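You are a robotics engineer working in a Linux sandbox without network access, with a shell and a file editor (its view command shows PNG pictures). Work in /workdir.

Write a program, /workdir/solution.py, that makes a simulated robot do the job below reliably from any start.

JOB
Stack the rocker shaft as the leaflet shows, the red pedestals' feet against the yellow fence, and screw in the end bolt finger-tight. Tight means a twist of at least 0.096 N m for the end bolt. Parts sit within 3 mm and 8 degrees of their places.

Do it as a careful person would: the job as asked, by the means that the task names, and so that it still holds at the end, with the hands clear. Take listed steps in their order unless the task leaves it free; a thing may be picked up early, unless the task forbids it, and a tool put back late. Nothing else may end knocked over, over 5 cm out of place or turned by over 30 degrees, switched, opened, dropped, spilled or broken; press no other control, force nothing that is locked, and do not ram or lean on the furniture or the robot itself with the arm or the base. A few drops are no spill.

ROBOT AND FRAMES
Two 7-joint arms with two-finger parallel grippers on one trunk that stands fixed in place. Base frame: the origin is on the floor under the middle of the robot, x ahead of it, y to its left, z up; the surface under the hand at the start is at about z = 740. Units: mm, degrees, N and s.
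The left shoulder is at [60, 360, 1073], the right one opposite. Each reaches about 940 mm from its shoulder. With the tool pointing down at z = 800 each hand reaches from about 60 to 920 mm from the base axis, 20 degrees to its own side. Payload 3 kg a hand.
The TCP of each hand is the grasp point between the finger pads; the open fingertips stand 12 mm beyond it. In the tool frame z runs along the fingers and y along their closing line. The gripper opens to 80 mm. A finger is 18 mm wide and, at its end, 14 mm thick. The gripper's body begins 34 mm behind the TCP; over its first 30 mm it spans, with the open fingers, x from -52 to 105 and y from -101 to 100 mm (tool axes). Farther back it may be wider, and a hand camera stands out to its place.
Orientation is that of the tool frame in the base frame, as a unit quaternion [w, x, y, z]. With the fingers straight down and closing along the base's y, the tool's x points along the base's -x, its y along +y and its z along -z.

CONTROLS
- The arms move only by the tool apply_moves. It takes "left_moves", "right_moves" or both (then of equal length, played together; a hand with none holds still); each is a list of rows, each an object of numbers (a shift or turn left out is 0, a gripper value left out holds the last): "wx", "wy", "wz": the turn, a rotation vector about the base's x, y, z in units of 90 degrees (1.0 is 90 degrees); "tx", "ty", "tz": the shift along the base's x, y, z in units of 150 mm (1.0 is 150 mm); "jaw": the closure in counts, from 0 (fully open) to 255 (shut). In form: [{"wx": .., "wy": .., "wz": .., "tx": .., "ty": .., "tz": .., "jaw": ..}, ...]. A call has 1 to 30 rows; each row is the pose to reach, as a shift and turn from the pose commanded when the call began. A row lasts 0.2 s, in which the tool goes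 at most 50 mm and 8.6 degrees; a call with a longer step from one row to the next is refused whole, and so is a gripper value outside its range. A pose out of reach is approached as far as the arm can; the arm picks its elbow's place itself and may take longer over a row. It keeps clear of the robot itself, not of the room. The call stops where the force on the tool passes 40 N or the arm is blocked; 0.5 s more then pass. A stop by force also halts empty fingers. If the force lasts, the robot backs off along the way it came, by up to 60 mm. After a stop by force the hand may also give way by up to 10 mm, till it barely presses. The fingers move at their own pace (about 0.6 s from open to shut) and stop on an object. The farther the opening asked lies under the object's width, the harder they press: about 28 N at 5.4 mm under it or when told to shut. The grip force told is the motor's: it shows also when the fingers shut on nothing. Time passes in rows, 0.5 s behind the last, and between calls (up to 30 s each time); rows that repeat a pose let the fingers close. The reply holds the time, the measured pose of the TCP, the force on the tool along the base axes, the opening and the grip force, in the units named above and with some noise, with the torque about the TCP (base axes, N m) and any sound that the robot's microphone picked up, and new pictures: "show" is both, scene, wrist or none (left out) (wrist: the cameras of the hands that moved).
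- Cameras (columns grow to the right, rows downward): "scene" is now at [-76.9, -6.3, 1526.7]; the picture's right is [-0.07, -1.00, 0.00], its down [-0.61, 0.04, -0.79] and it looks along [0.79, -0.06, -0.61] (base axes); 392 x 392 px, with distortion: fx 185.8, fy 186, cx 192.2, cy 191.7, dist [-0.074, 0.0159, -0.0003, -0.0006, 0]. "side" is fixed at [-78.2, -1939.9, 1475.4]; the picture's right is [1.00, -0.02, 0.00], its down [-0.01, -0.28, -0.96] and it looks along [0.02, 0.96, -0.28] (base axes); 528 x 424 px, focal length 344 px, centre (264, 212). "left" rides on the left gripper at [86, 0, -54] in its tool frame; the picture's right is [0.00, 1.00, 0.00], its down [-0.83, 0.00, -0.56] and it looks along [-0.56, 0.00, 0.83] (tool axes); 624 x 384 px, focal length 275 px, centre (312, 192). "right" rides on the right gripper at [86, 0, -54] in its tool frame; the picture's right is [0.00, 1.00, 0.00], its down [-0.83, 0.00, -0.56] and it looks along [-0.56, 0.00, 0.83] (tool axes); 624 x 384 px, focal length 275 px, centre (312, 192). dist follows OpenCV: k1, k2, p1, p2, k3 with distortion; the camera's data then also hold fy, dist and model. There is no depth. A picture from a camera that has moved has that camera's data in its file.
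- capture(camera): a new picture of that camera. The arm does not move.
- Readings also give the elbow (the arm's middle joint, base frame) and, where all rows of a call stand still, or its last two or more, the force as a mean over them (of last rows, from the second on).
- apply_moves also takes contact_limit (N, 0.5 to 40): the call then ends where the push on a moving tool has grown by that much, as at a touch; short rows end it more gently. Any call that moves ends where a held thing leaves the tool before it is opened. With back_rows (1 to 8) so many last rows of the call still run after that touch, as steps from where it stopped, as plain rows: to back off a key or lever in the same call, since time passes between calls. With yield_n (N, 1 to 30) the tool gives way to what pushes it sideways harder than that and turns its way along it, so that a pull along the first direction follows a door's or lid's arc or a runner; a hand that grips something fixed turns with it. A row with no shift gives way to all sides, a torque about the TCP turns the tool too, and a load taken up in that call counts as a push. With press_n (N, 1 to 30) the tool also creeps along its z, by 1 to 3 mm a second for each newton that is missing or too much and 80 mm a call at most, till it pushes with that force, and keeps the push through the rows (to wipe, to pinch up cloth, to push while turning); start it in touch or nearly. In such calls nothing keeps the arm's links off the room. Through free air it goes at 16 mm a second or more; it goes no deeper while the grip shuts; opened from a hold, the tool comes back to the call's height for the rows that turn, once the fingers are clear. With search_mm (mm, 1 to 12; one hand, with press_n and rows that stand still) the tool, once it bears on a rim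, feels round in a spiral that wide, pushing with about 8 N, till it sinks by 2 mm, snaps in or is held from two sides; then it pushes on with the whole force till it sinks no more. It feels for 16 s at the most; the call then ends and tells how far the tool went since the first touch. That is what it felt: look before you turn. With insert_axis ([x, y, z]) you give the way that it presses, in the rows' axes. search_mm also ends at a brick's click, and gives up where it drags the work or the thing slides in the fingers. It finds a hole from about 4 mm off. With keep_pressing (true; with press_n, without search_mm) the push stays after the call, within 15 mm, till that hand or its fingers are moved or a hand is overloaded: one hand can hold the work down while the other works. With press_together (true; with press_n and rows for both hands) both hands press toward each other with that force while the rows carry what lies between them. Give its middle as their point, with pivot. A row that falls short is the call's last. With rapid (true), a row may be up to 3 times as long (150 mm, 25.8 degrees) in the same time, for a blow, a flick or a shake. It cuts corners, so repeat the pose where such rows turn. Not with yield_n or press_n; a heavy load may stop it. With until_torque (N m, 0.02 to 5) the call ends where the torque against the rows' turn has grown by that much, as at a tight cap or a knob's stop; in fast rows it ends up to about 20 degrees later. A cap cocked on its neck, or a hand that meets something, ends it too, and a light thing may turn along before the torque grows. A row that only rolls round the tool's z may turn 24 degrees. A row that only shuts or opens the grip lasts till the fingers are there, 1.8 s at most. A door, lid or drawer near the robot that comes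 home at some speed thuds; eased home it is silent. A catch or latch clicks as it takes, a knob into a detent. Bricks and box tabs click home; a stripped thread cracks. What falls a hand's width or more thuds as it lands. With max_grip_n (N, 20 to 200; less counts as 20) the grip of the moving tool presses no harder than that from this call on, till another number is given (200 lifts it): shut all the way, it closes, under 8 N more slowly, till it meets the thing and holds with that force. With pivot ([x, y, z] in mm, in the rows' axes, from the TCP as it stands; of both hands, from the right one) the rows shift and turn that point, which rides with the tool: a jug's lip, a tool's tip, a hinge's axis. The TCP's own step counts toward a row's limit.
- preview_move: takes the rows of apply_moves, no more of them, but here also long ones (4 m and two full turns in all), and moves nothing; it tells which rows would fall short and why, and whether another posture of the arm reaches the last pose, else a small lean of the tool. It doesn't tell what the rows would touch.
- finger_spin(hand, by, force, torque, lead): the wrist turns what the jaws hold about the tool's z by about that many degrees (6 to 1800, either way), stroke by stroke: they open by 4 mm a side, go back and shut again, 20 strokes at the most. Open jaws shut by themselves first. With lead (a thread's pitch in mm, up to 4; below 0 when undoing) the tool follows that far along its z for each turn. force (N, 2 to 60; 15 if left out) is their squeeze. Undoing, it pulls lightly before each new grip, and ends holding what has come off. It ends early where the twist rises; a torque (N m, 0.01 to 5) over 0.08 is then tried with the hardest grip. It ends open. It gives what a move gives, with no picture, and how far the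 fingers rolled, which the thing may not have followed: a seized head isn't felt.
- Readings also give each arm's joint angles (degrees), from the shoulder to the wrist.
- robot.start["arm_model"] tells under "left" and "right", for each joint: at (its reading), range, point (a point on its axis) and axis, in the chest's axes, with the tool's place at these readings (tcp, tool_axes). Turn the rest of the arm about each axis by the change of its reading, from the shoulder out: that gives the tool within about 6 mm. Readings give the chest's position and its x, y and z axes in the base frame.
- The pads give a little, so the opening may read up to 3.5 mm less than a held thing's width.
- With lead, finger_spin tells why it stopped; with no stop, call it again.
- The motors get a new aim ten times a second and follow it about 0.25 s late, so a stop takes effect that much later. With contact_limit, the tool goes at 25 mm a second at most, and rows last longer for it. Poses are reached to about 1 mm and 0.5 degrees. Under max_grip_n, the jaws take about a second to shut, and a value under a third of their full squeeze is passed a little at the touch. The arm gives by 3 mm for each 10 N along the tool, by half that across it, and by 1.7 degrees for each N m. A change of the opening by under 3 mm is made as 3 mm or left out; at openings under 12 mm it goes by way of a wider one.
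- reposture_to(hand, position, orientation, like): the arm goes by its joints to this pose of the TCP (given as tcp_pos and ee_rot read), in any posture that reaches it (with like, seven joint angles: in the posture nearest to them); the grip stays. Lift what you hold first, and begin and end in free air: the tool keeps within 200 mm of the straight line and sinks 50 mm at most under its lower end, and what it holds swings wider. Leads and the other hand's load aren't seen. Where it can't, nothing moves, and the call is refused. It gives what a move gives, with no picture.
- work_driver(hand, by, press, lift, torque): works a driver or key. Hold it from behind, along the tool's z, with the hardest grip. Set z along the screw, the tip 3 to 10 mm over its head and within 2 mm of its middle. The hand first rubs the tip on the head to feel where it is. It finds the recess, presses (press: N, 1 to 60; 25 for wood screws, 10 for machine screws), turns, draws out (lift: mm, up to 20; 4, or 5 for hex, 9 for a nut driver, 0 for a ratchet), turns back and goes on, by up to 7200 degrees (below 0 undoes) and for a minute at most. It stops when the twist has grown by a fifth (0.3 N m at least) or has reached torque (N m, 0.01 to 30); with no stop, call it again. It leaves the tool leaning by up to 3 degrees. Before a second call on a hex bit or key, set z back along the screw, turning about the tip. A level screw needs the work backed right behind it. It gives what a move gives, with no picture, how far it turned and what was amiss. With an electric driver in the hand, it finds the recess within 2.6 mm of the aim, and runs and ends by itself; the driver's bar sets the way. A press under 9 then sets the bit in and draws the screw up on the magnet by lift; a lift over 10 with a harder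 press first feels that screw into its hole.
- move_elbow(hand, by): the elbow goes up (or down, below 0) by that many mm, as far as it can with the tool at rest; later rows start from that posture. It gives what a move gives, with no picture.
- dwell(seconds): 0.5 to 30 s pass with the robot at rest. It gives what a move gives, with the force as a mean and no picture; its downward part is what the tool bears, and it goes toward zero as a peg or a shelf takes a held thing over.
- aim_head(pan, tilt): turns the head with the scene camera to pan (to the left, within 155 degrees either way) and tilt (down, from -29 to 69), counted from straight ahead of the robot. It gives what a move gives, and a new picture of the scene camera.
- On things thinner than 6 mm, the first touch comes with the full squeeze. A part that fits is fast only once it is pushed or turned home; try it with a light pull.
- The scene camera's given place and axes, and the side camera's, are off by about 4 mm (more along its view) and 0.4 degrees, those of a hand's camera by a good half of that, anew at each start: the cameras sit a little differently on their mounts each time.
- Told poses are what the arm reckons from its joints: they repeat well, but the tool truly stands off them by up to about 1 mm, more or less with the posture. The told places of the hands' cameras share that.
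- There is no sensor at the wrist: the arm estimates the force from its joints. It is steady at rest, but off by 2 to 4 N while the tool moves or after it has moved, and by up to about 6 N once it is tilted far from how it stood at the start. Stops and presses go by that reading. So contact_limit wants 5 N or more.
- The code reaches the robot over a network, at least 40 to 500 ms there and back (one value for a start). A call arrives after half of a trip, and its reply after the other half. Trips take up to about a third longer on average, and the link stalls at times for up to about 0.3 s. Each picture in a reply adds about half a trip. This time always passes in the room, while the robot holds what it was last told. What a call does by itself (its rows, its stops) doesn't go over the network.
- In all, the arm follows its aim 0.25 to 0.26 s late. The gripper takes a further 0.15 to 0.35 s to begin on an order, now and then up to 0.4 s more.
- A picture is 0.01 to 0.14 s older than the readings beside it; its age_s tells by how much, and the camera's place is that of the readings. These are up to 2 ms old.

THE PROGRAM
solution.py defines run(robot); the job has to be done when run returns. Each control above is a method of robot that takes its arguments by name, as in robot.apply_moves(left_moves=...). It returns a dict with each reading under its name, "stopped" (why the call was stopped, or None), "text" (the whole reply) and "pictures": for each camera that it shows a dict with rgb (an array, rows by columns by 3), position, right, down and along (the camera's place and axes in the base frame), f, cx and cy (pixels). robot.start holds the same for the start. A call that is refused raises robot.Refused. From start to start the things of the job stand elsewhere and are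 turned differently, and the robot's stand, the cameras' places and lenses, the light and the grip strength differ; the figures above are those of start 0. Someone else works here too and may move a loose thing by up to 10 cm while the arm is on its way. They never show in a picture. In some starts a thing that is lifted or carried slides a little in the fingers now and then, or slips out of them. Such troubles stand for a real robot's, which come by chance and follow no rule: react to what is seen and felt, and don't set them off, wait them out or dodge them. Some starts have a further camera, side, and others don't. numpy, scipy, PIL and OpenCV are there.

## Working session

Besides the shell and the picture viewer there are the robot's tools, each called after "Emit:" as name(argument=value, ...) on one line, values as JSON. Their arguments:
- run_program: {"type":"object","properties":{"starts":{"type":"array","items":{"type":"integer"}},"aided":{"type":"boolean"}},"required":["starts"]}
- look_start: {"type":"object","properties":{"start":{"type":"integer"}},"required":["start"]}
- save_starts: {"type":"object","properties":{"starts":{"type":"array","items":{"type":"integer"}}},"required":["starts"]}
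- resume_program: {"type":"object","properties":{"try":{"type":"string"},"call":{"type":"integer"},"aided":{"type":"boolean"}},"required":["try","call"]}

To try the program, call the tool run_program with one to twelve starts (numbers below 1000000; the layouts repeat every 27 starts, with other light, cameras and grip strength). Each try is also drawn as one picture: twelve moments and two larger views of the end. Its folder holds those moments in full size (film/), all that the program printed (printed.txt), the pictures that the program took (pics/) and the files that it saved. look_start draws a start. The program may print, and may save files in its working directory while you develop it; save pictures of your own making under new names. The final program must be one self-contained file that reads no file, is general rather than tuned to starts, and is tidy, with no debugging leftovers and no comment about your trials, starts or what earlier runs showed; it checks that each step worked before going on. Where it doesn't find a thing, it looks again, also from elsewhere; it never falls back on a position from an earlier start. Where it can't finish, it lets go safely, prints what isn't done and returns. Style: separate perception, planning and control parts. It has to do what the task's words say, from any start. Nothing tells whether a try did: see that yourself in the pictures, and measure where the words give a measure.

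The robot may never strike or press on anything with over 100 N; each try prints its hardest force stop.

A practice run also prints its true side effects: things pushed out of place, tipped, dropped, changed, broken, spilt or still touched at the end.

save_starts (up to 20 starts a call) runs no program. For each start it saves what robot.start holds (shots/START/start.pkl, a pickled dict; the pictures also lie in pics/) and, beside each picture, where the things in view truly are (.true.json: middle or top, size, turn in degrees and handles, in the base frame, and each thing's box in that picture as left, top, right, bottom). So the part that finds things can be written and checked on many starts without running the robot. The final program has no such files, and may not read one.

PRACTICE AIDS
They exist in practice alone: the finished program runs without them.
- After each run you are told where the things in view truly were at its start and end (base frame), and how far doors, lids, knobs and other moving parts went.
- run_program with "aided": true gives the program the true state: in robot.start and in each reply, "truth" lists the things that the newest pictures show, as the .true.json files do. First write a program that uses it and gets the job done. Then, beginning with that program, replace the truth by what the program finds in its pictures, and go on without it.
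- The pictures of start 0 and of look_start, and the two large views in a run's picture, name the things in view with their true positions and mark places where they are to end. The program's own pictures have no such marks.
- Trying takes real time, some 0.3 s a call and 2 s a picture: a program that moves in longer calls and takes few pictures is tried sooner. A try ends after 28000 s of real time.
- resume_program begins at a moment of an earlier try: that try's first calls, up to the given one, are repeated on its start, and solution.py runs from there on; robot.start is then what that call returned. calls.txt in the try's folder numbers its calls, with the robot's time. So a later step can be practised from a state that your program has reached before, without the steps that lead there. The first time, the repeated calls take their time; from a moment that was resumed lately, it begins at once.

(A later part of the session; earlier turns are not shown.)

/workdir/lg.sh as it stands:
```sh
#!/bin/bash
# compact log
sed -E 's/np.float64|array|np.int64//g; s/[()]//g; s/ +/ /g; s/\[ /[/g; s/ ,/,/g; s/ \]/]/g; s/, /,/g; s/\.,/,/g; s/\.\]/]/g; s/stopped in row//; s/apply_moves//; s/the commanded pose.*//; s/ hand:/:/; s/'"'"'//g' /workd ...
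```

```bash
cd /workdir; ./lg.sh 032_start5 | sed -n '1,/didnt land/p' | tail -7 | cut -c1-200;  ./lg.sh 032_start5 | sed -n '/didnt land/,$p' | sed -n 2,9p | cut -c1-200; echo;  ./lg.sh 032_start7 | sed -n '1,18p' | cut -c1-200; echo; ./lg.sh 032_start8 | grep -B6 -A6 "landed" | cut -c1-200; echo; ./lg.sh 032_start18 | sed -n '/^\[20[0-9] /,/^\[30[0-9] /p' | cut -c1-200 | head -44
```

```text
[15 53] SURVEY#1 False 19 [659.9 -100.5 740] -0.2 {left: [659.7,-100.7,1022.8],right: [660.2,-100.3,1021.7]} [end bolt,[553,-437,740],0.0]
[30 106] SURVEY#2 True 20 [659.9 -100.5 740] -0.2 {left: [659.7,-100.7,1022.8],right: [660.2,-100.3,1021.7]} [end bolt,[554,-436,740],0.0]
[30 106] ACTION 0 black rocker drag,left,red pedestal,[769.3,-91.7,774.8,72.7,-38.3,-13.1],room 10,open 0,[759.5,-62,740],0.0 49s
[37 156] table#3 red pedestal 1 s0.85 [758.8,-97.2,740],-146,0.0 moved [-0.7 -0.2 0] err [-0.3,0,0],-0.1,0
[38 158] table#4 red pedestal 2 s0.40 [758.6,-97.2,740],-146,0.0 moved [-0.2 0. 0] err [-16.6,53.3,0],1.8,0
[40 165] PRINT black rocker: the fingertip didnt land on it
[58 221] SURVEY#5 False 19 [659.9 -100.5 740] -0.2 {left: [659.7,-100.7,1022.8],right: [660.2,-100.3,1021.7]} [end bolt,[553.5,-436.5,740],0.0]
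[70 270] SURVEY#6 True 20 [659.9 -100.5 740] -0.2 {left: [659.7,-100.7,1022.8],right: [660.2,-100.3,1021.7]} [end bolt,[554,-436.5,740],0.0]
[70 270] ACTION 0 black rocker carry,right,red pedestal,[772.9,-172.8,755.8,-52.5,-24,0],room 9,open 56,[510,-240,740],0.0 4s
[78 313] table#7 red pedestal 1 s0.81 [778.8,-164.9,740],-143,0.0 moved [0.8 0.6 0] err [-0.1,0.1,0],0.9,0
[79 317] table#8 red pedestal 2 s0.82 [778.7,-164.9,740],-144,0.0 moved [-0.1 0.1 0] err [-0.1,0.1,0],0.5,0
[89 341] table#9 red pedestal 1 s0.79 [511,-239.6,740],-134,0.0 moved [1. 0.4 0] err [1,0.4,0],0.6,0
[94 356] ACTION 0 black rocker stack,right,black rocker,[585.8,-37,753.5,172.5,0,0],room 12,open 80,None 0s
[96 361] table#10 black rocker 1 s0.66 [583.5,-31.3,740],-8,0.0 moved [1. 0.2 -0] err [0.6,0.1,-0],-0.2,0

[15 54] SURVEY#1 True 20 [709.5 -100.7 740] 0.1 {left: [709.4,-100.7,1021.8],right: [709.6,-100.6,1020.2]} [end bolt,[599,-440.5,740],0.0]
[15 54] ACTION 0 black rocker drag,left,silver rocker,[770.2,-42.2,769.3,92.1,-24.6,4.7],room 10,open 80,[772.5,96,740],0.0 40s
[23 109] table#2 silver rocker 1 s0.67 [822.3,-54.5,740],5,0.0 moved [-0.2 -0.5 0] err [-0.5,-0.6,0],0.2,0
[24 111] table#3 silver rocker 2 s0.33 [822.3,-54.5,740],5,0.0 moved [-0. 0. 0] err [-19,-62.8,0],-4.8,0
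[26 120] PRINT black rocker: the fingertip didnt land on it
[44 181] SURVEY#4 True 20 [709.5 -100.7 740] 0.1 {left: [709.4,-100.7,1021.8],right: [709.6,-100.6,1020.2]} [end bolt,[598.5,-441,740],0.0]
[44 181] ACTION 0 black rocker stack,left,black rocker,[749.6,33.6,755.1,-177,-15,0],room 8,open 80,None 1s
[51 208] table#5 black rocker 1 s0.67 [747,38.2,740],4,0.0 moved [-0. -0.3 -0] err [-0.9,-1,-0],-0.5,0
[52 212] table#6 black rocker 2 s0.66 [747.1,38.1,740],4,0.0 moved [0.1 -0.1 -0] err [-0.7,-1.1,-0],-0.4,0
[57 225] hand#7 s0.36 black rocker [0,-0,0],0.2,0.1 w 67.7 true tilt 19
[67 252] shaft#8 black rocker s0.46 [0.6,-0,0.3],4.3 true [1.5,0.9,0.2],4.0,0
[67 252] shaft#9 black rocker s0.46 [0.6,-0,0.3],4.3 true [1.5,0.9,0.2],4.0,0
[75 270] stop  7 [688.4 -106.1 788.8] [2. 0.4 1.7] 34.3  16 left: the force on the tool changed by as much as was asked; the commanded 
[76 272] shaft#10 black rocker s0.45 [0.9,0.2,-0],2.1 true [1.6,0.8,0.2],2.0,0
[78 277] ACTION 1 red pedestal stack,right,red pedestal,[625.7,-285.5,758,103.5,0,0],room 30,open 51,None 1s
[85 297] table#11 red pedestal 1 s0.78 [622.9,-268.6,740],-78,0.0 moved [1.4 -0.6 -0] err [0.7,0.1,-0],-0.3,0
[86 300] table#12 red pedestal 2 s0.80 [621.3,-268.7,740],-77,0.0 moved [-1.6 -0.1 0] err [-0.9,-0,0],1.5,0
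[91 315] hand#13 s0.51 red pedestal [-0.1,-0,-0.3],-0.0,-0.7 w 37.4 true tilt 34

[65 187] shaft#8 black rocker s0.42 [0.8,-0.2,0.1],3.4 true [1.1,-0,1.2],3.0,0
[65 187] shaft#9 black rocker s0.42 [0.8,-0.2,0.1],3.4 true [1.1,-0,1.2],3.0,0
[70 195] ACTION 1 red pedestal stack,right,red pedestal,[557.3,-139.8,758,172.5,0,0],room 30,open 51,None 1s
[72 199] table#10 red pedestal 1 s0.79 [538.8,-137.8,740],-7,0.0 moved [-0.7 -0.3 0] err [0.3,1.3,0],-0.8,0
[73 202] table#11 red pedestal 2 s0.41 [538.6,-139.4,740],-5,0.0 moved [-0.2 -1.6 0] err [-19.9,-51.2,0],-0.1,0
[75 207] stop  8 [557.4 -140.5 769.7] [0.6 0. 0.5] 51.8  5 right: the force on the tool changed by as much as was asked; the commanded 
[75 207] PRINT red pedestal: the fingers landed on something
[92 246] SURVEY#12 True 19 [660.1 -0.1 740] -0.5 {left: [660.3,-0.3,1020.5],right: [659.8,0.2,1020.8]} [end bolt,[501.5,-321.5,740],0.0]
[92 246] ACTION 1 red pedestal stack,right,red pedestal,[577.4,-88.9,758,175.5,0,0],room 26,open 51,None 1s
[99 275] table#13 red pedestal 1 s0.81 [559.5,-89.6,740],-4,0.0 moved [-0. -2.1 0] err [1,-1.4,0],0.9,0
[100 279] table#14 red pedestal 2 s0.82 [558.9,-88.3,740],-5,0.0 moved [-0.6 1.3 0] err [0.3,-0,0],-0.2,0
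[105 288] hand#15 s0.61 red pedestal [-0.2,-0.1,-0.2],0.3,-0.3 w 37.4 true tilt 34
[115 312] shaft#16 red pedestal s0.58 [-1,0.3,2.1],1.0 true [-0.3,-0.5,1.2],2.0,1

[200 578] shaft#35 silver rocker s0.50 [-0.6,-0.3,0.9],3.5 true [-0.5,-0.6,-0.3],3.0,0
[200 578] shaft#36 silver rocker s0.44 [-0.3,-0.3,0.7],3.0 true [-0.5,-0.6,-0.3],3.0,0
[200 578] shaft#37 silver rocker s0.50 [-0.6,-0.3,0.9],3.5 true [-0.5,-0.6,-0.3],3.0,0
[205 587] ACTION 5 red pedestal carry,right,red pedestal,[704,-36.9,756.1,243,-44,0],room 26,open 56,[510,-165,740],0.0 3s
[212 607] table#38 red pedestal 1 s0.86 [699.1,-29.2,740],-27,0.0 moved [0.6 -0.2 0] err [-0.3,1,0],0.1,0
[213 610] table#39 red pedestal 2 s0.85 [699.1,-29.2,740],-27,0.0 moved [-0. -0. 0] err [-0.4,1,0],-0.1,0
[215 615] stop  8 [704.7 -37. 760.7] [0.6 0. 2.1] 56.8  6 right: the force on the tool changed by as much as was asked; the commanded 
[215 615] PRINT red pedestal: the fingers landed on something
[232 668] SURVEY#40 True 15 [709.8 50.7 740] 0.1 {left: [710.5,50.7,1022.3],right: [709.2,50.7,1021.5]} [end bolt,[657.6,-272.1,755.2],109]
[232 668] ACTION 5 red pedestal carry,right,red pedestal,[704,-36.9,756.1,243,-44,0],room 26,open 56,[510,-165,740],0.0 2s
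[239 706] table#41 red pedestal 1 s0.86 [699.1,-29.2,740],-27,0.0 moved [0.6 -0.2 0] err [-0.4,1,0],-0.2,0
[240 710] table#42 red pedestal 2 s0.85 [699.1,-29,740],-27,0.0 moved [-0. 0.1 0] err [-0.4,1.1,0],-0.3,0
[242 714] stop  8 [704.5 -37.1 760.6] [-1.5 -2. 2.3] 56.8  6 right: the force on the tool changed by as much as was asked; the commanded 
[242 714] PRINT red pedestal: the fingers landed on something
[259 769] SURVEY#43 True 15 [709.8 50.7 740] 0.1 {left: [710.5,50.7,1022.3],right: [709.2,50.7,1021.5]} [end bolt,[658.1,-272.6,755.2],109]
[259 769] ACTION 5 red pedestal carry,right,red pedestal,[704,-37.4,756.1,243,-44,0],room 27,open 56,[510,-165,740],0.0 2s
[266 813] table#44 red pedestal 1 s0.85 [699.3,-29,740],-27,0.0 moved [0.8 0.5 0] err [-0.1,1.1,0],-0.1,0
[267 816] table#45 red pedestal 2 s0.85 [699.2,-29.1,740],-27,0.0 moved [-0.2 -0.1 0] err [-0.3,1.1,0],-0.0,0
[269 821] stop  8 [704.5 -37.3 759.9] [-1.6 -1.1 2.2] 56.0  6 right: the force on the tool changed by as much as was asked; the commanded 
[269 821] PRINT red pedestal: the fingers landed on something
[286 886] SURVEY#46 True 15 [709.8 50.7 740] 0.1 {left: [710.5,50.7,1022.3],right: [709.2,50.7,1021.5]} [end bolt,[657.8,-273,755.2],109]
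[286 886] ACTION 5 red pedestal carry,right,red pedestal,[704.3,-37,756.1,241.5,-44,0],room 26,open 50,[510,-165,740],0.0 3s
[293 931] table#47 red pedestal 1 s0.85 [699.3,-29,740],-27,0.0 moved [0.3 0. 0] err [-0.2,1.2,0],0.1,0
[294 934] table#48 red pedestal 2 s0.85 [699.3,-29,740],-27,0.0 moved [0. -0. 0] err [-0.1,1.1,0],-0.1,0
[296 939] stop  8 [704. -38.3 757.2] [-1.6 -1.9 1.8] 50.0  6 right: the force on the tool changed by as much as was asked; the commanded 
[304 960] table#49 red pedestal 1 s0.85 [512.6,-164.2,740],-91,0.0 moved [2.6 0.8 0] err [-0.5,0.3,0],-0.1,0
```

```bash
cd /workdir; ./lg.sh 032_start7 | sed -n '/^\[49[0-9] /,/^\[68[0-9] /p' | grep -v shaft# | cut -c1-200 | head -60; echo; ./lg.sh 032_start7 | sed -n '/ACTION 17/,$p' | grep -v shaft# | cut -c1-200 | head -70
```

```text
[490 1366] stop  7 [687.1 -106.3 945.1] [1.1 0. 0.7] 33.7  16 left: the force on the tool changed by as much as was asked; the commanded 
[493 1373] ACTION 13 blue spring stack,right,blue spring,[704.5,-474,755,120,0,0],room 30,open 34,None 0s
[500 1393] table#93 blue spring 1 s0.57 [704.6,-474.6,740],-3,0.0 moved [0.1 -0.6 0] err [0.6,0.4,0],74.8,0
[501 1397] table#94 blue spring 2 s0.62 [704.4,-474.6,740],-4,0.0 moved [-0.2 0.1 0] err [0.4,0.4,0],73.7,0
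[506 1410] stop  None [644.3 -155.8 1062.1] [1.4 -0.2 -0.8] 0.0  22 right: the held thing left the tool; 
[506 1410] [heard: thud]
[506 1410] PRINT blue spring: it slipped out of the fingers
[523 1456] SURVEY#95 True 7 [709.5 -100.7 740] 0.1 {left: [709.4,-100.7,1021.8],right: [709.6,-100.6,1020.2]} [end bolt,[599,-440,740],0.0]
[523 1456] ACTION 13 blue spring stack,right,blue spring,[540,-169.5,755,165,0,0],room 30,open 34,None 1s
[530 1477] table#96 blue spring 1 s0.41 [538.1,-180.1,750.4],87,90 moved [-1.9 -10.6 10.4] err [-4.9,-10.1,12.4],100.8,134
[530 1477] PRINT blue spring: the blue spring needs another approach
[535 1486] ACTION 13 blue spring drag,left,blue spring,[587.2,-196.3,771.8,52.8,0,-0],room 30,open 80,[488.1,-30.1,750.4],90 24s
[543 1536] table#97 blue spring 1 s0.35 [551.5,-172.7,750.4],148,90 moved [13.4 7.4 0] err [8.5,-2.7,12.4],161.8,134
[543 1536] PRINT blue spring: the blue spring needs another approach
[546 1550] ACTION 13 blue spring carry,right,blue spring,[543.5,-167.7,756.3,147.8,5.3,0],room 30,open 34,[610,-225,750.4],90 1s
[553 1567] table#98 blue spring 1 s0.48 [551.1,-170.2,750.4],-191,90 moved [-0.4 2.6 -0] err [8.1,-0.2,12.4],-177.1,134
[554 1571] table#99 blue spring 2 s0.00 None moved None err None
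[554 1571] PRINT blue spring: the blue spring isnt where it was
[577 1630] SURVEY#100 False 6 [709.5 -100.7 740] 0.1 {left: [709.4,-100.7,1021.8],right: [709.6,-100.6,1020.2]} [end bolt,[599,-440.5,740],0.0]
[592 1673] SURVEY#101 False 6 [709.5 -100.7 740] 0.1 {left: [709.4,-100.7,1021.8],right: [709.6,-100.6,1020.2]} [end bolt,[599,-440.5,740],0.0]
[592 1673] ACTION 13 blue spring None 0s
[592 1673] PRINT blue spring: no way to get at it
[615 1738] SURVEY#102 True 7 [709.5 -100.7 740] 0.1 {left: [709.4,-100.7,1021.8],right: [709.6,-100.6,1020.2]} [end bolt,[598.5,-440.5,740],0.0]
[615 1738] ACTION 13 blue spring stack,right,blue spring,[539.5,-170,755,165,0,0],room 30,open 34,None 1s
[622 1760] table#103 blue spring 1 s0.41 [539,-160.5,750.4],-93,90 moved [-0.5 9.5 10.4] err [-4,9.5,12.4],-78.7,134
[622 1760] PRINT blue spring: the blue spring needs another approach
[627 1770] ACTION 13 blue spring drag,left,blue spring,[587.1,-196.6,771.8,52.8,0,-0],room 30,open 80,[514,-10.5,750.4],90 19s
[635 1814] table#104 blue spring 1 s0.44 [532.6,-160.1,750.4],-37,90 moved [-6.4 0.4 -0] err [-10.4,9.9,12.4],-23.0,134
[635 1814] PRINT blue spring: the blue spring needs another approach
[638 1828] ACTION 13 blue spring carry,right,blue spring,[542.5,-167.6,755.8,143,24.2,0],room 30,open 34,[600,-225,740],0.0 1s
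[645 1847] table#105 blue spring 1 s0.31 [530.3,-164.9,750.4],-11,90 moved [-2.3 -4.9 0] err [-12.7,5.1,12.4],3.0,134
[646 1851] table#106 blue spring 2 s0.30 [528.7,-167.1,750.4],-10,90 moved [-1.6 -2.2 0] err [-14.3,2.9,12.4],3.8,134
[656 1876] table#107 blue spring 1 s0.39 [600.3,-223.5,750.4],0,90 moved [0.3 1.5 10.4] err [-8.7,1.5,12.4],0.1,90
[661 1886] ACTION 13 blue spring carry,right,blue spring,[614.2,-223.5,756.2,0.1,-41.2,0],room 1,open 34,[600,-225,740],0.0 1s
[663 1904] table#108 blue spring 1 s0.33 [597.7,-225.3,750.4],1,90 moved [-2.6 -1.9 -0] err [-11.3,-0.3,12.4],0.6,90
[664 1908] table#109 blue spring 2 s0.33 [597.7,-225,750.4],0,90 moved [0. 0.4 -0] err [-11.3,0,12.4],0.0,90
[674 1933] table#110 blue spring 1 s0.63 [600.5,-227.6,740],82,0.0 moved [0.5 -2.6 -0] err [-0.5,0.4,-0],-19.0,0
[679 1946] ACTION 13 blue spring stack,right,blue spring,[600.5,-227.6,755,127,0,0],room 30,open 34,None 1s
[681 1952] table#111 blue spring 1 s0.74 [600.3,-227.2,740],82,0.0 moved [-0.2 0.4 0] err [-0.7,0.8,0],-19.2,0

[820 2306] ACTION 17 black washer stack,right,black washer,[491.7,-260,775,120,0,0],room 30,open 40,None 1s
[822 2312] table#142 black washer 1 s0.68 [491.7,-260.3,764],2,0.0 moved [0. -0.3 -0] err [-0.3,0.7,-0],-5.0,0
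[823 2314] table#143 black washer 2 s0.65 [491.6,-260.6,764],-2,0.0 moved [-0.1 -0.4 -0] err [-0.4,0.4,-0],-9.3,0
[828 2326] hand#144 s0.39 black washer [2,0.1,1.3],-1.3,-2.3 w 26.9 true tilt 34
[828 2326] PRINT black washer: it has slid in the fingers
[833 2334] stop  None [634.4 -101.4 1062.2] [1.5 -0.8 -1] 0.0  2 right: the held thing left the tool; 
[833 2334] [heard: thud]
[834 2338] PRINT on the way back: it slipped out of the fingers
[836 2343] ACTION 17 black washer None 0s
[836 2343] PRINT black washer: no way to get at it
[853 2387] SURVEY#145 True 3 [709.5 -100.7 740] 0.1 {left: [709.4,-100.7,1021.8],right: [709.6,-100.6,1020.2]} [end bolt,[599,-440.5,740],0.0]
[853 2387] ACTION 17 black washer stack,right,black washer,[552.5,-171,753.2,135,0,0],room 30,open 40,None 0s
[860 2408] table#146 black washer 1 s0.66 [551.9,-170.8,740],-3,0.0 moved [-0.6 0.2 -0] err [-0.1,0.2,-0],83.8,180
[861 2412] table#147 black washer 2 s0.67 [552.3,-171,740],-1,0.0 moved [0.3 -0.1 -0] err [0.3,0,-0],86.1,180
[866 2424] stop  None [604.6 -127.2 1062.2] [0.4 -0.6 0] 0.0  17 right: the held thing left the tool; 
[866 2424] [heard: thud]
[866 2424] PRINT black washer: it slipped out of the fingers
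[889 2482] SURVEY#148 True 3 [709.5 -100.7 740] 0.1 {left: [709.4,-100.7,1021.8],right: [709.6,-100.6,1020.2]} [end bolt,[598.5,-440.5,740],0.0]
[889 2482] ACTION 17 black washer stack,right,black washer,[613,-133.5,753.2,45,0,0],room 16,open 40,None 1s
[896 2506] table#149 black washer 1 s0.68 [612.6,-133.6,740],3,0.0 moved [-0.4 -0.1 -0] err [-0.4,-0.6,-0],63.7,180
[897 2510] table#150 black washer 2 s0.68 [612.6,-133.7,740],0,0.0 moved [0.1 -0.2 -0] err [-0.4,-0.7,-0],61.1,180
[903 2527] hand#151 s0.34 black washer [1.5,0.2,3.1],-5.5,20.4 w 26.5 true tilt 146
[903 2527] PRINT black washer: it has slid in the fingers
[909 2537] stop  None [618. -154.1 969.9] [1.3 1. -1.4] 0.0  5 right: the held thing left the tool; 
[909 2537] [heard: thud]
[909 2537] PRINT on the way back: it slipped out of the fingers
[914 2544] ACTION 17 black washer None 0s
[914 2544] PRINT black washer: no way to get at it
[937 2601] SURVEY#152 True 3 [709.5 -100.7 740] 0.1 {left: [709.4,-100.7,1021.8],right: [709.6,-100.6,1020.2]} [end bolt,[598.5,-440.5,740],0.0]
[937 2601] ACTION 17 black washer stack,right,black washer,[527,-140,753.2,180,0,0],room 30,open 40,None 1s
[944 2623] table#153 black washer 1 s0.69 [526.8,-140,740],2,0.0 moved [-0.2 0. -0] err [-0.2,0,-0],84.6,0
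[945 2627] table#154 black washer 2 s0.71 [526.9,-140,740],9,0.0 moved [0.2 -0.1 -0] err [-0.1,-0,-0],91.5,0
[950 2639] hand#155 s0.40 black washer [0.3,0.3,0],0.1,-1.8 w 26.2 true tilt 34
[962 2664] ACTION 18 end bolt stack,right,end bolt,[598.5,-440.5,766,147,0,0],room 30,open 32,None 0s
[967 2673] table#158 end bolt 1 s0.48 [598.5,-441,740],-4,0.0 moved [0. -0.5 0] err [-0.5,0,0],-178.9,0
[968 2676] table#159 end bolt 2 s0.48 [598.6,-441.2,740],-4,0.0 moved [0.1 -0.2 -0] err [-0.4,-0.2,-0],-178.7,0
[973 2693] hand#160 s0.10 end bolt [0.1,-0,0.1],0.4,-12.1 w 16.0 true tilt 34
[973 2693] PRINT end bolt: it has slid in the fingers
[984 2717] table#161 end bolt 1 s0.50 [582,-198.3,741.6],5,44 moved [-3. -3.3 1.6] err [-8,-0.3,11.6],140.5,48
[989 2738] ACTION 18 end bolt carry,right,end bolt,[590.1,-197.7,755.4,184.5,3.5,0],room 30,open 37,[585,-195,740],0.0 5s
[994 2752] table#162 end bolt 1 s0.48 [581.5,-198.9,741.6],7,44 moved [-0.5 -0.6 0] err [-8.5,-0.9,11.6],143.1,48
[995 2757] table#163 end bolt 2 s0.45 [581.8,-197.7,741.6],-2,44 moved [0.3 1.3 -0] err [-8.2,0.3,11.6],134.1,48
[1003 2787] stop  5 [587.5 -197.8 756.6] [0.8 -0.1 2.1] 22.4  8 right: the force on the tool changed by as much as was asked; the commanded 
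[1006 2791] table#164 end bolt 1 s0.41 [586,-194.7,740],125,0.0 moved [1. 0.3 0] err [0,0.3,0],120.5,0
[1011 2807] ACTION 18 end bolt stack,right,end bolt,[586,-194.7,766,95.5,0,0],room 30,open 32,None 0s
[1016 2818] table#165 end bolt 1 s0.52 [586.2,-195,740],125,0.0 moved [0.2 -0.3 0] err [0.2,0,0],119.6,0
[1017 2821] table#166 end bolt 2 s0.53 [586.1,-195,740],124,0.0 moved [-0.1 -0. 0] err [0.1,-0,0],119.0,0
[1022 2837] hand#167 s0.24 end bolt [-0.3,0.2,-2],0.8,1.5 w 16.0 true tilt 31
[1026 2848] stop  6 [704.9 -100.5 1051.2] [1.2 0.3 1.6] 16.0  8 right: the force on the tool changed by as much as was asked; the commanded 
[1029 2852] stop  6 [710. -101.2 1048.9] [0.4 0.1 1] 15.6  7 right: the force on the tool changed by as much as was asked; the commanded 
[1032 2859] stop  6 [709.3 -100.1 1048.5] [1.4 1.1 -0.4] 15.6  7 right: the force on the tool changed by as much as was asked; the commanded 
[1036 3014] stop finger_spin None [710.2 -100.8 1042.4] [1. 1.1 -0.8] 26.2 the twist at the wrist rose to the torque asked for
[1037 3026] stop finger_spin None [710.1 -100.3 1042.4] [1.4 -0.3 -0.3] 26.2 the twist at the wrist rose to the torque asked for
[1050 3050] PRINT Done: the shaft is stacked and its end bolt is tight.
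[1050 3050] cpu 443.222806 rss 376
```

```bash
cd /workdir; wc -l src/*.py; cat src/a_base.py src/b_parts.py
```

```text
   119 src/a_base.py
   152 src/b_parts.py
   211 src/c_view.py
    86 src/d_fit.py
   277 src/e_find.py
    65 src/e_look.py
   156 src/f_reach.py
   484 src/g_plan.py
    96 src/h_arm.py
   472 src/i_task.py
  2118 total
"""Stack a rocker shaft as its leaflet shows and screw in the end bolt.

Each part is found with the hand cameras, picked up and threaded onto the top of the shaft.  The hand
then swings round the part, which the shaft keeps level, until it reaches in from the front, and so
can take the part all the way down to its seat.

Units are mm, degrees and N.  A hand pose is [x, y, z, yaw, pitch, roll]: with no angle the fingers
point down and the camera is on the robot's side; a negative pitch swings the camera upward, and a
roll lifts one finger above the other.
"""
from contextlib import suppress
from copy import copy
from dataclasses import dataclass, replace
from functools import cached_property
from itertools import chain, islice, product

import cv2
import numpy as np
from scipy.optimize import least_squares, minimize
from scipy.spatial import ConvexHull, cKDTree
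from scipy.spatial.transform import Rotation

# ======================================================================================================
# Geometry
# ======================================================================================================

HANDS = ("left", "right")
UP = np.array([0.0, 0.0, 1.0])


def rot_x(angle):
    c, s = np.cos(np.radians(angle)), np.sin(np.radians(angle))
    return np.array([[1, 0, 0], [0, c, -s], [0, s, c]])


def rot_y(angle):
    c, s = np.cos(np.radians(angle)), np.sin(np.radians(angle))
    return np.array([[c, 0, s], [0, 1, 0], [-s, 0, c]])


def rot_z(angle):
    c, s = np.cos(np.radians(angle)), np.sin(np.radians(angle))
    return np.array([[c, -s, 0], [s, c, 0], [0, 0, 1]])


def wrap(angle):
    return (angle + 180) % 360 - 180


def tool_axes(yaw, pitch, roll):
    return rot_z(yaw) @ rot_x(roll) @ rot_y(180 - pitch)


def hand_pose(point, angles, at=(0, 0, 0)):
    """The hand pose that puts the tool-frame point `at` on `point`."""
    return np.r_[np.asarray(point, float) - tool_axes(*angles) @ np.asarray(at, float), angles]


def tool_point(pose, at):
    return pose[:3] + np.asarray(at, float) @ tool_axes(*pose[3:]).T


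def unit(vector):
    return np.asarray(vector, float) / np.linalg.norm(vector)


def at_height(pose, z):
    return np.r_[pose[:2], z, pose[3:]]


def moved(pose, shift):
    return np.r_[pose[:3] + shift, pose[3:]]


def between(start, end, step, turn, about=(0, 0, 0)):
    """Poses from `start` (left out) to `end`, the tool-frame point `about` going in a straight line."""
    a, b = tool_point(start, about), tool_point(end, about)
    angles = end[3:] - start[3:]
    count = int(np.ceil(max(np.linalg.norm(b - a) / step, np.abs(angles).sum() / turn, 1)))
    return [hand_pose(a + (b - a) * k, start[3:] + angles * k, about) for k in np.arange(1, count + 1) / count]


def circle(radius, count=24):
    """A regular polygon whose sides touch the circle."""
    angles = np.arange(count) * 2 * np.pi / count
    return radius / np.cos(np.pi / count) * np.c_[np.cos(angles), np.sin(angles)]


def rectangle(x0, x1, y0, y1):
    return np.array([[x0, y0], [x1, y0], [x1, y1], [x0, y1]], float)


def prism(outline, bottom, top):
    return np.vstack([np.c_[outline, np.full(len(outline), z)] for z in (bottom, top)])


def grid(*axes):
    return np.stack(np.meshgrid(*axes, indexing="ij"), -1).reshape(-1, len(axes)).astype(float)


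def span(reach, step):
    return np.arange(-reach, reach + step / 2, step)


def along_outline(outline, z, spacing, closed=True):
    """Points on a level outline, with their tangents."""
    corners = np.c_[np.asarray(outline, float), np.full(len(outline), z)]
    points, tangents = [], []
    for a, b in zip(corners, np.roll(corners, -1, 0) if closed else corners[1:]):
        length = np.linalg.norm(b - a)
        count = max(1, round(length / spacing))
        points.append(a + (np.arange(count)[:, None] + 0.5) / count * (b - a))
        tangents.append(np.tile((b - a) / length, (count, 1)))
    return np.vstack(points), np.vstack(tangents)


def joined(*pieces):
    return tuple(np.concatenate(column) for column in zip(*pieces))


# ======================================================================================================
# The parts, the stand and the leaflet's order
# ======================================================================================================

TABLE = 740.0
BORE_RADIUS = 7.1


@dataclass(frozen=True, eq=False)
class Kind:
    """A kind of thing.  Its frame has the origin under the bore and is turned as it sits in the stack."""
    name: str
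    colour: str
    height: float
    slabs: tuple        # level prisms: outline (anticlockwise), bottom, top
    rods: tuple = ()    # level cylinders: one end, the other, radius
    bore: float = BORE_RADIUS
    round: bool = False
    falls: tuple = ()   # the other ways in which it can lie: tilt, spin
    sure: float = 0.42  # from this score on, a match of its edges leaves no doubt

    @cached_property
    def hulls(self):
        return [ConvexHull(outline).equations for outline, _, _ in self.slabs]

    @cached_property
    def corners(self):
        rods = [np.add(end, radius * way) for *ends, radius in self.rods for end in ends for way in np.r_[np.eye(3), -np.eye(3)]
                if abs(way @ np.subtract(*ends)) < 1e-6]
        return np.vstack([prism(*slab) for slab in self.slabs] + rods + [[0, 0, 0], [0, 0, self.height]])

    @cached_property
    def cloud(self):
        """Points all over its surface."""
        pieces = [self.corners]
        for hull, (outline, bottom, top) in zip(self.hulls, self.slabs):
            heights = np.linspace(bottom, top, 2 + int((top - bottom) / 12))
            inner = grid(*(np.arange(low, high, 8) for low, high in zip(outline.min(0), outline.max(0))))
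            inner = inner[(inner @ hull[:, :2].T + hull[:, 2]).max(1) < 0]
            pieces += [along_outline(outline, z, 4)[0] for z in heights] + [prism(inner, bottom, top)]
        return np.vstack(pieces)

    @cached_property
    def rims(self):
        return [along_outline(outline, top, 2.5) for outline, _, top in self.slabs]


def disc(name, colour, radius, height, chamfer):
    return Kind(name, colour, height, ((circle(radius), chamfer, height - chamfer),), round=True)


ROCKER_TAIL = np.array([[-8.8, -9], [-2.2, -35.8], [3.9, -38.9], [8.6, -33.9], [6.2, -27.6], [9, -9]])
ROCKER_ARM = np.array([[8.7, 9], [5.2, 20], [-5.2, 20], [-8.7, 9]])
ROCKER_RODS = (((-5.5, 24, 7), (5.5, 24, 7), 4.4), ((6, 24, 7), (14, 24, 7), 2), ((-16, 24, 7), (-11, 24, 7), 2),
               ((-10.5, 24, 7), (-6, 24, 7), 4.8))
HEXAGON = circle(1, 6)[::-1, ::-1]
PEDESTAL_NOSE = 13 * np.array([[np.cos(angle), np.sin(angle)] for angle in np.radians(np.linspace(104, 256, 11))])

BLACK_ROCKER = Kind("black rocker", "any", 14, ((circle(12.45), 0.8, 13.2), (ROCKER_TAIL, 2.2, 11.8), (ROCKER_ARM, 2.7, 11.3)),
                    ROCKER_RODS, bore=6.8, falls=((180, 180), (90, 180), (90, 0)))
SILVER_ROCKER = replace(BLACK_ROCKER, name="silver rocker")
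PEDESTAL = Kind("red pedestal", "red", 18, ((np.r_[PEDESTAL_NOSE, [[23, -19], [30, -19], [30, 19], [23, 19]]], 0, 18),),
                falls=((90, 0), (90, 103.8)), sure=0.62)
BANJO = Kind("brass banjo", "brass", 10, ((circle(13.45), 0.7, 9.3),),
             (((-19, 0, 5), (-14, 0, 5), 4.4), ((-28.5, 0, 5), (-20, 0, 5), 2.8)))
SPRING = replace(disc("blue spring", "blue", 10.3, 20, 1.2), bore=7.4, falls=((90, 0),))
RING = disc("copper ring", "copper", 11.5, 5, 0.7)
WASHER = disc("black washer", "grey", 14, 4, 0.5)
BOLT = Kind("end bolt", "grey", 22, ((circle(11.8), 9.8, 12.2), (HEXAGON * 8.3, 12.2, 20.6), (HEXAGON * 7.2, 21.85, 21.9)),
            (((0, 0, 3), (0, 0, 9.5), 3.8), ((0, 0, 0), (0, 0, 2.5), 2.3)), bore=0, falls=((109, 0), (102, 30), (44, 0), (44, 20), (44, 40), (180, 0)), sure=0.39)
RACK = Kind("rack", "wood", 12, ((rectangle(-24, 24, -98, 98), 0, 12),), bore=0)
RACK_TOP = 14.0
PEGS = np.array([[0, y, 24.0] for y in (-75, -25, 25, 75)])  # where the rack carries a part

HALF_STACK = (BLACK_ROCKER, PEDESTAL, SILVER_ROCKER, SPRING, SILVER_ROCKER, PEDESTAL, BLACK_ROCKER)
STACK = (*HALF_STACK, RING, BANJO, RING, *HALF_STACK, WASHER)

# The stand, about the shaft's axis with x toward the fence; heights are above the table.
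SHAFT_RADIUS, SHAFT_TOP, COLLAR_TOP, FENCE_TOP, PLATE_TOP = 7.0, 282.0, 34.0, 270.0, 8.0
PLATE = rectangle(-59, 59, -59, 59)
FENCE = rectangle(30.5, 41, -20, 20)
LEAFLET_HEIGHT, LEAFLET_LEAN = 275.0, 0.56  # it leans back by this much for each mm up
SHAFT_END = Kind("shaft", "grey", 0, ((circle(SHAFT_RADIUS), -1.3, -1.2),), (((0, 0, -30), (0, 0, -2), SHAFT_RADIUS),), bore=4.0)
STAND = Kind("stand", "grey", FENCE_TOP, ((PLATE, 0, PLATE_TOP), (FENCE, PLATE_TOP, FENCE_TOP - 1)), bore=0)
# All that the hand must keep clear of on the stand and on the rack.
STAND_BULK = Kind("stand", "grey", SHAFT_TOP, (
    *STAND.slabs, (circle(SHAFT_RADIUS, 8), 0, SHAFT_TOP), (rectangle(-28, 30, -27, 27), 0, 29), (rectangle(41, 57, -4, 4), 0, 70),
    *((circle(6, 6) + corner, 0, 14) for corner in 0.82 * PLATE)))
RACK_BULK = Kind("rack", "wood", RACK_TOP, ((RACK.slabs[0][0], 0, RACK_TOP), *((circle(8, 8) + peg[:2], 0, 28) for peg in PEGS)))


@dataclass(eq=False)
class Thing:
    kind: Kind
    place: np.ndarray
    yaw: float = 0.0
    tilt: float = 0.0
    spin: float = 0.0

    @property
    def axes(self):
        return rot_z(self.yaw) @ rot_y(self.tilt) @ rot_z(self.spin)

    @property
    def middle(self):
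        return self.world(self.kind.height / 2 * UP)

    @property
    def floor(self):
        return round(self.world(self.kind.corners)[:, 2].min())

    @property
    def spot(self):
        return np.r_[self.middle[:2], self.floor]

    @property
    def upright(self):
        return abs(self.tilt) < 25

    @property
    def leaning(self):
        """Whether it is the bolt, resting on its tip and its flange."""
        return self.kind is BOLT and 25 < self.tilt < 70

    @property
    def on_its_head(self):
        return self.kind is BOLT and self.tilt > 170

    def world(self, points):
        return np.asarray(points, float) @ self.axes.T + self.place


def resting(kind, spot, yaw, tilt=0.0, spin=0.0):
    """A thing that lies with its middle over this spot."""
    thing = Thing(kind, np.zeros(3), yaw, tilt, spin) if tilt else Thing(kind, np.zeros(3), wrap(yaw + spin))
    return replace(thing, place=spot - np.r_[thing.middle[:2], thing.world(kind.corners)[:, 2].min()])


@dataclass
class Scene:
    """What is known of the table."""
    stand: Thing
    shaft_ends: dict             # where each hand finds the middle of the shaft's end
    stack: list                  # what sits on the shaft
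    things: list = None          # what lies about
    leaflets: np.ndarray = None  # points along their feet
    spots: np.ndarray = None     # places on the table top, well away from its edges

    @property
    def seat(self):
        return TABLE + COLLAR_TOP + sum(thing.kind.height for thing in self.stack)
```

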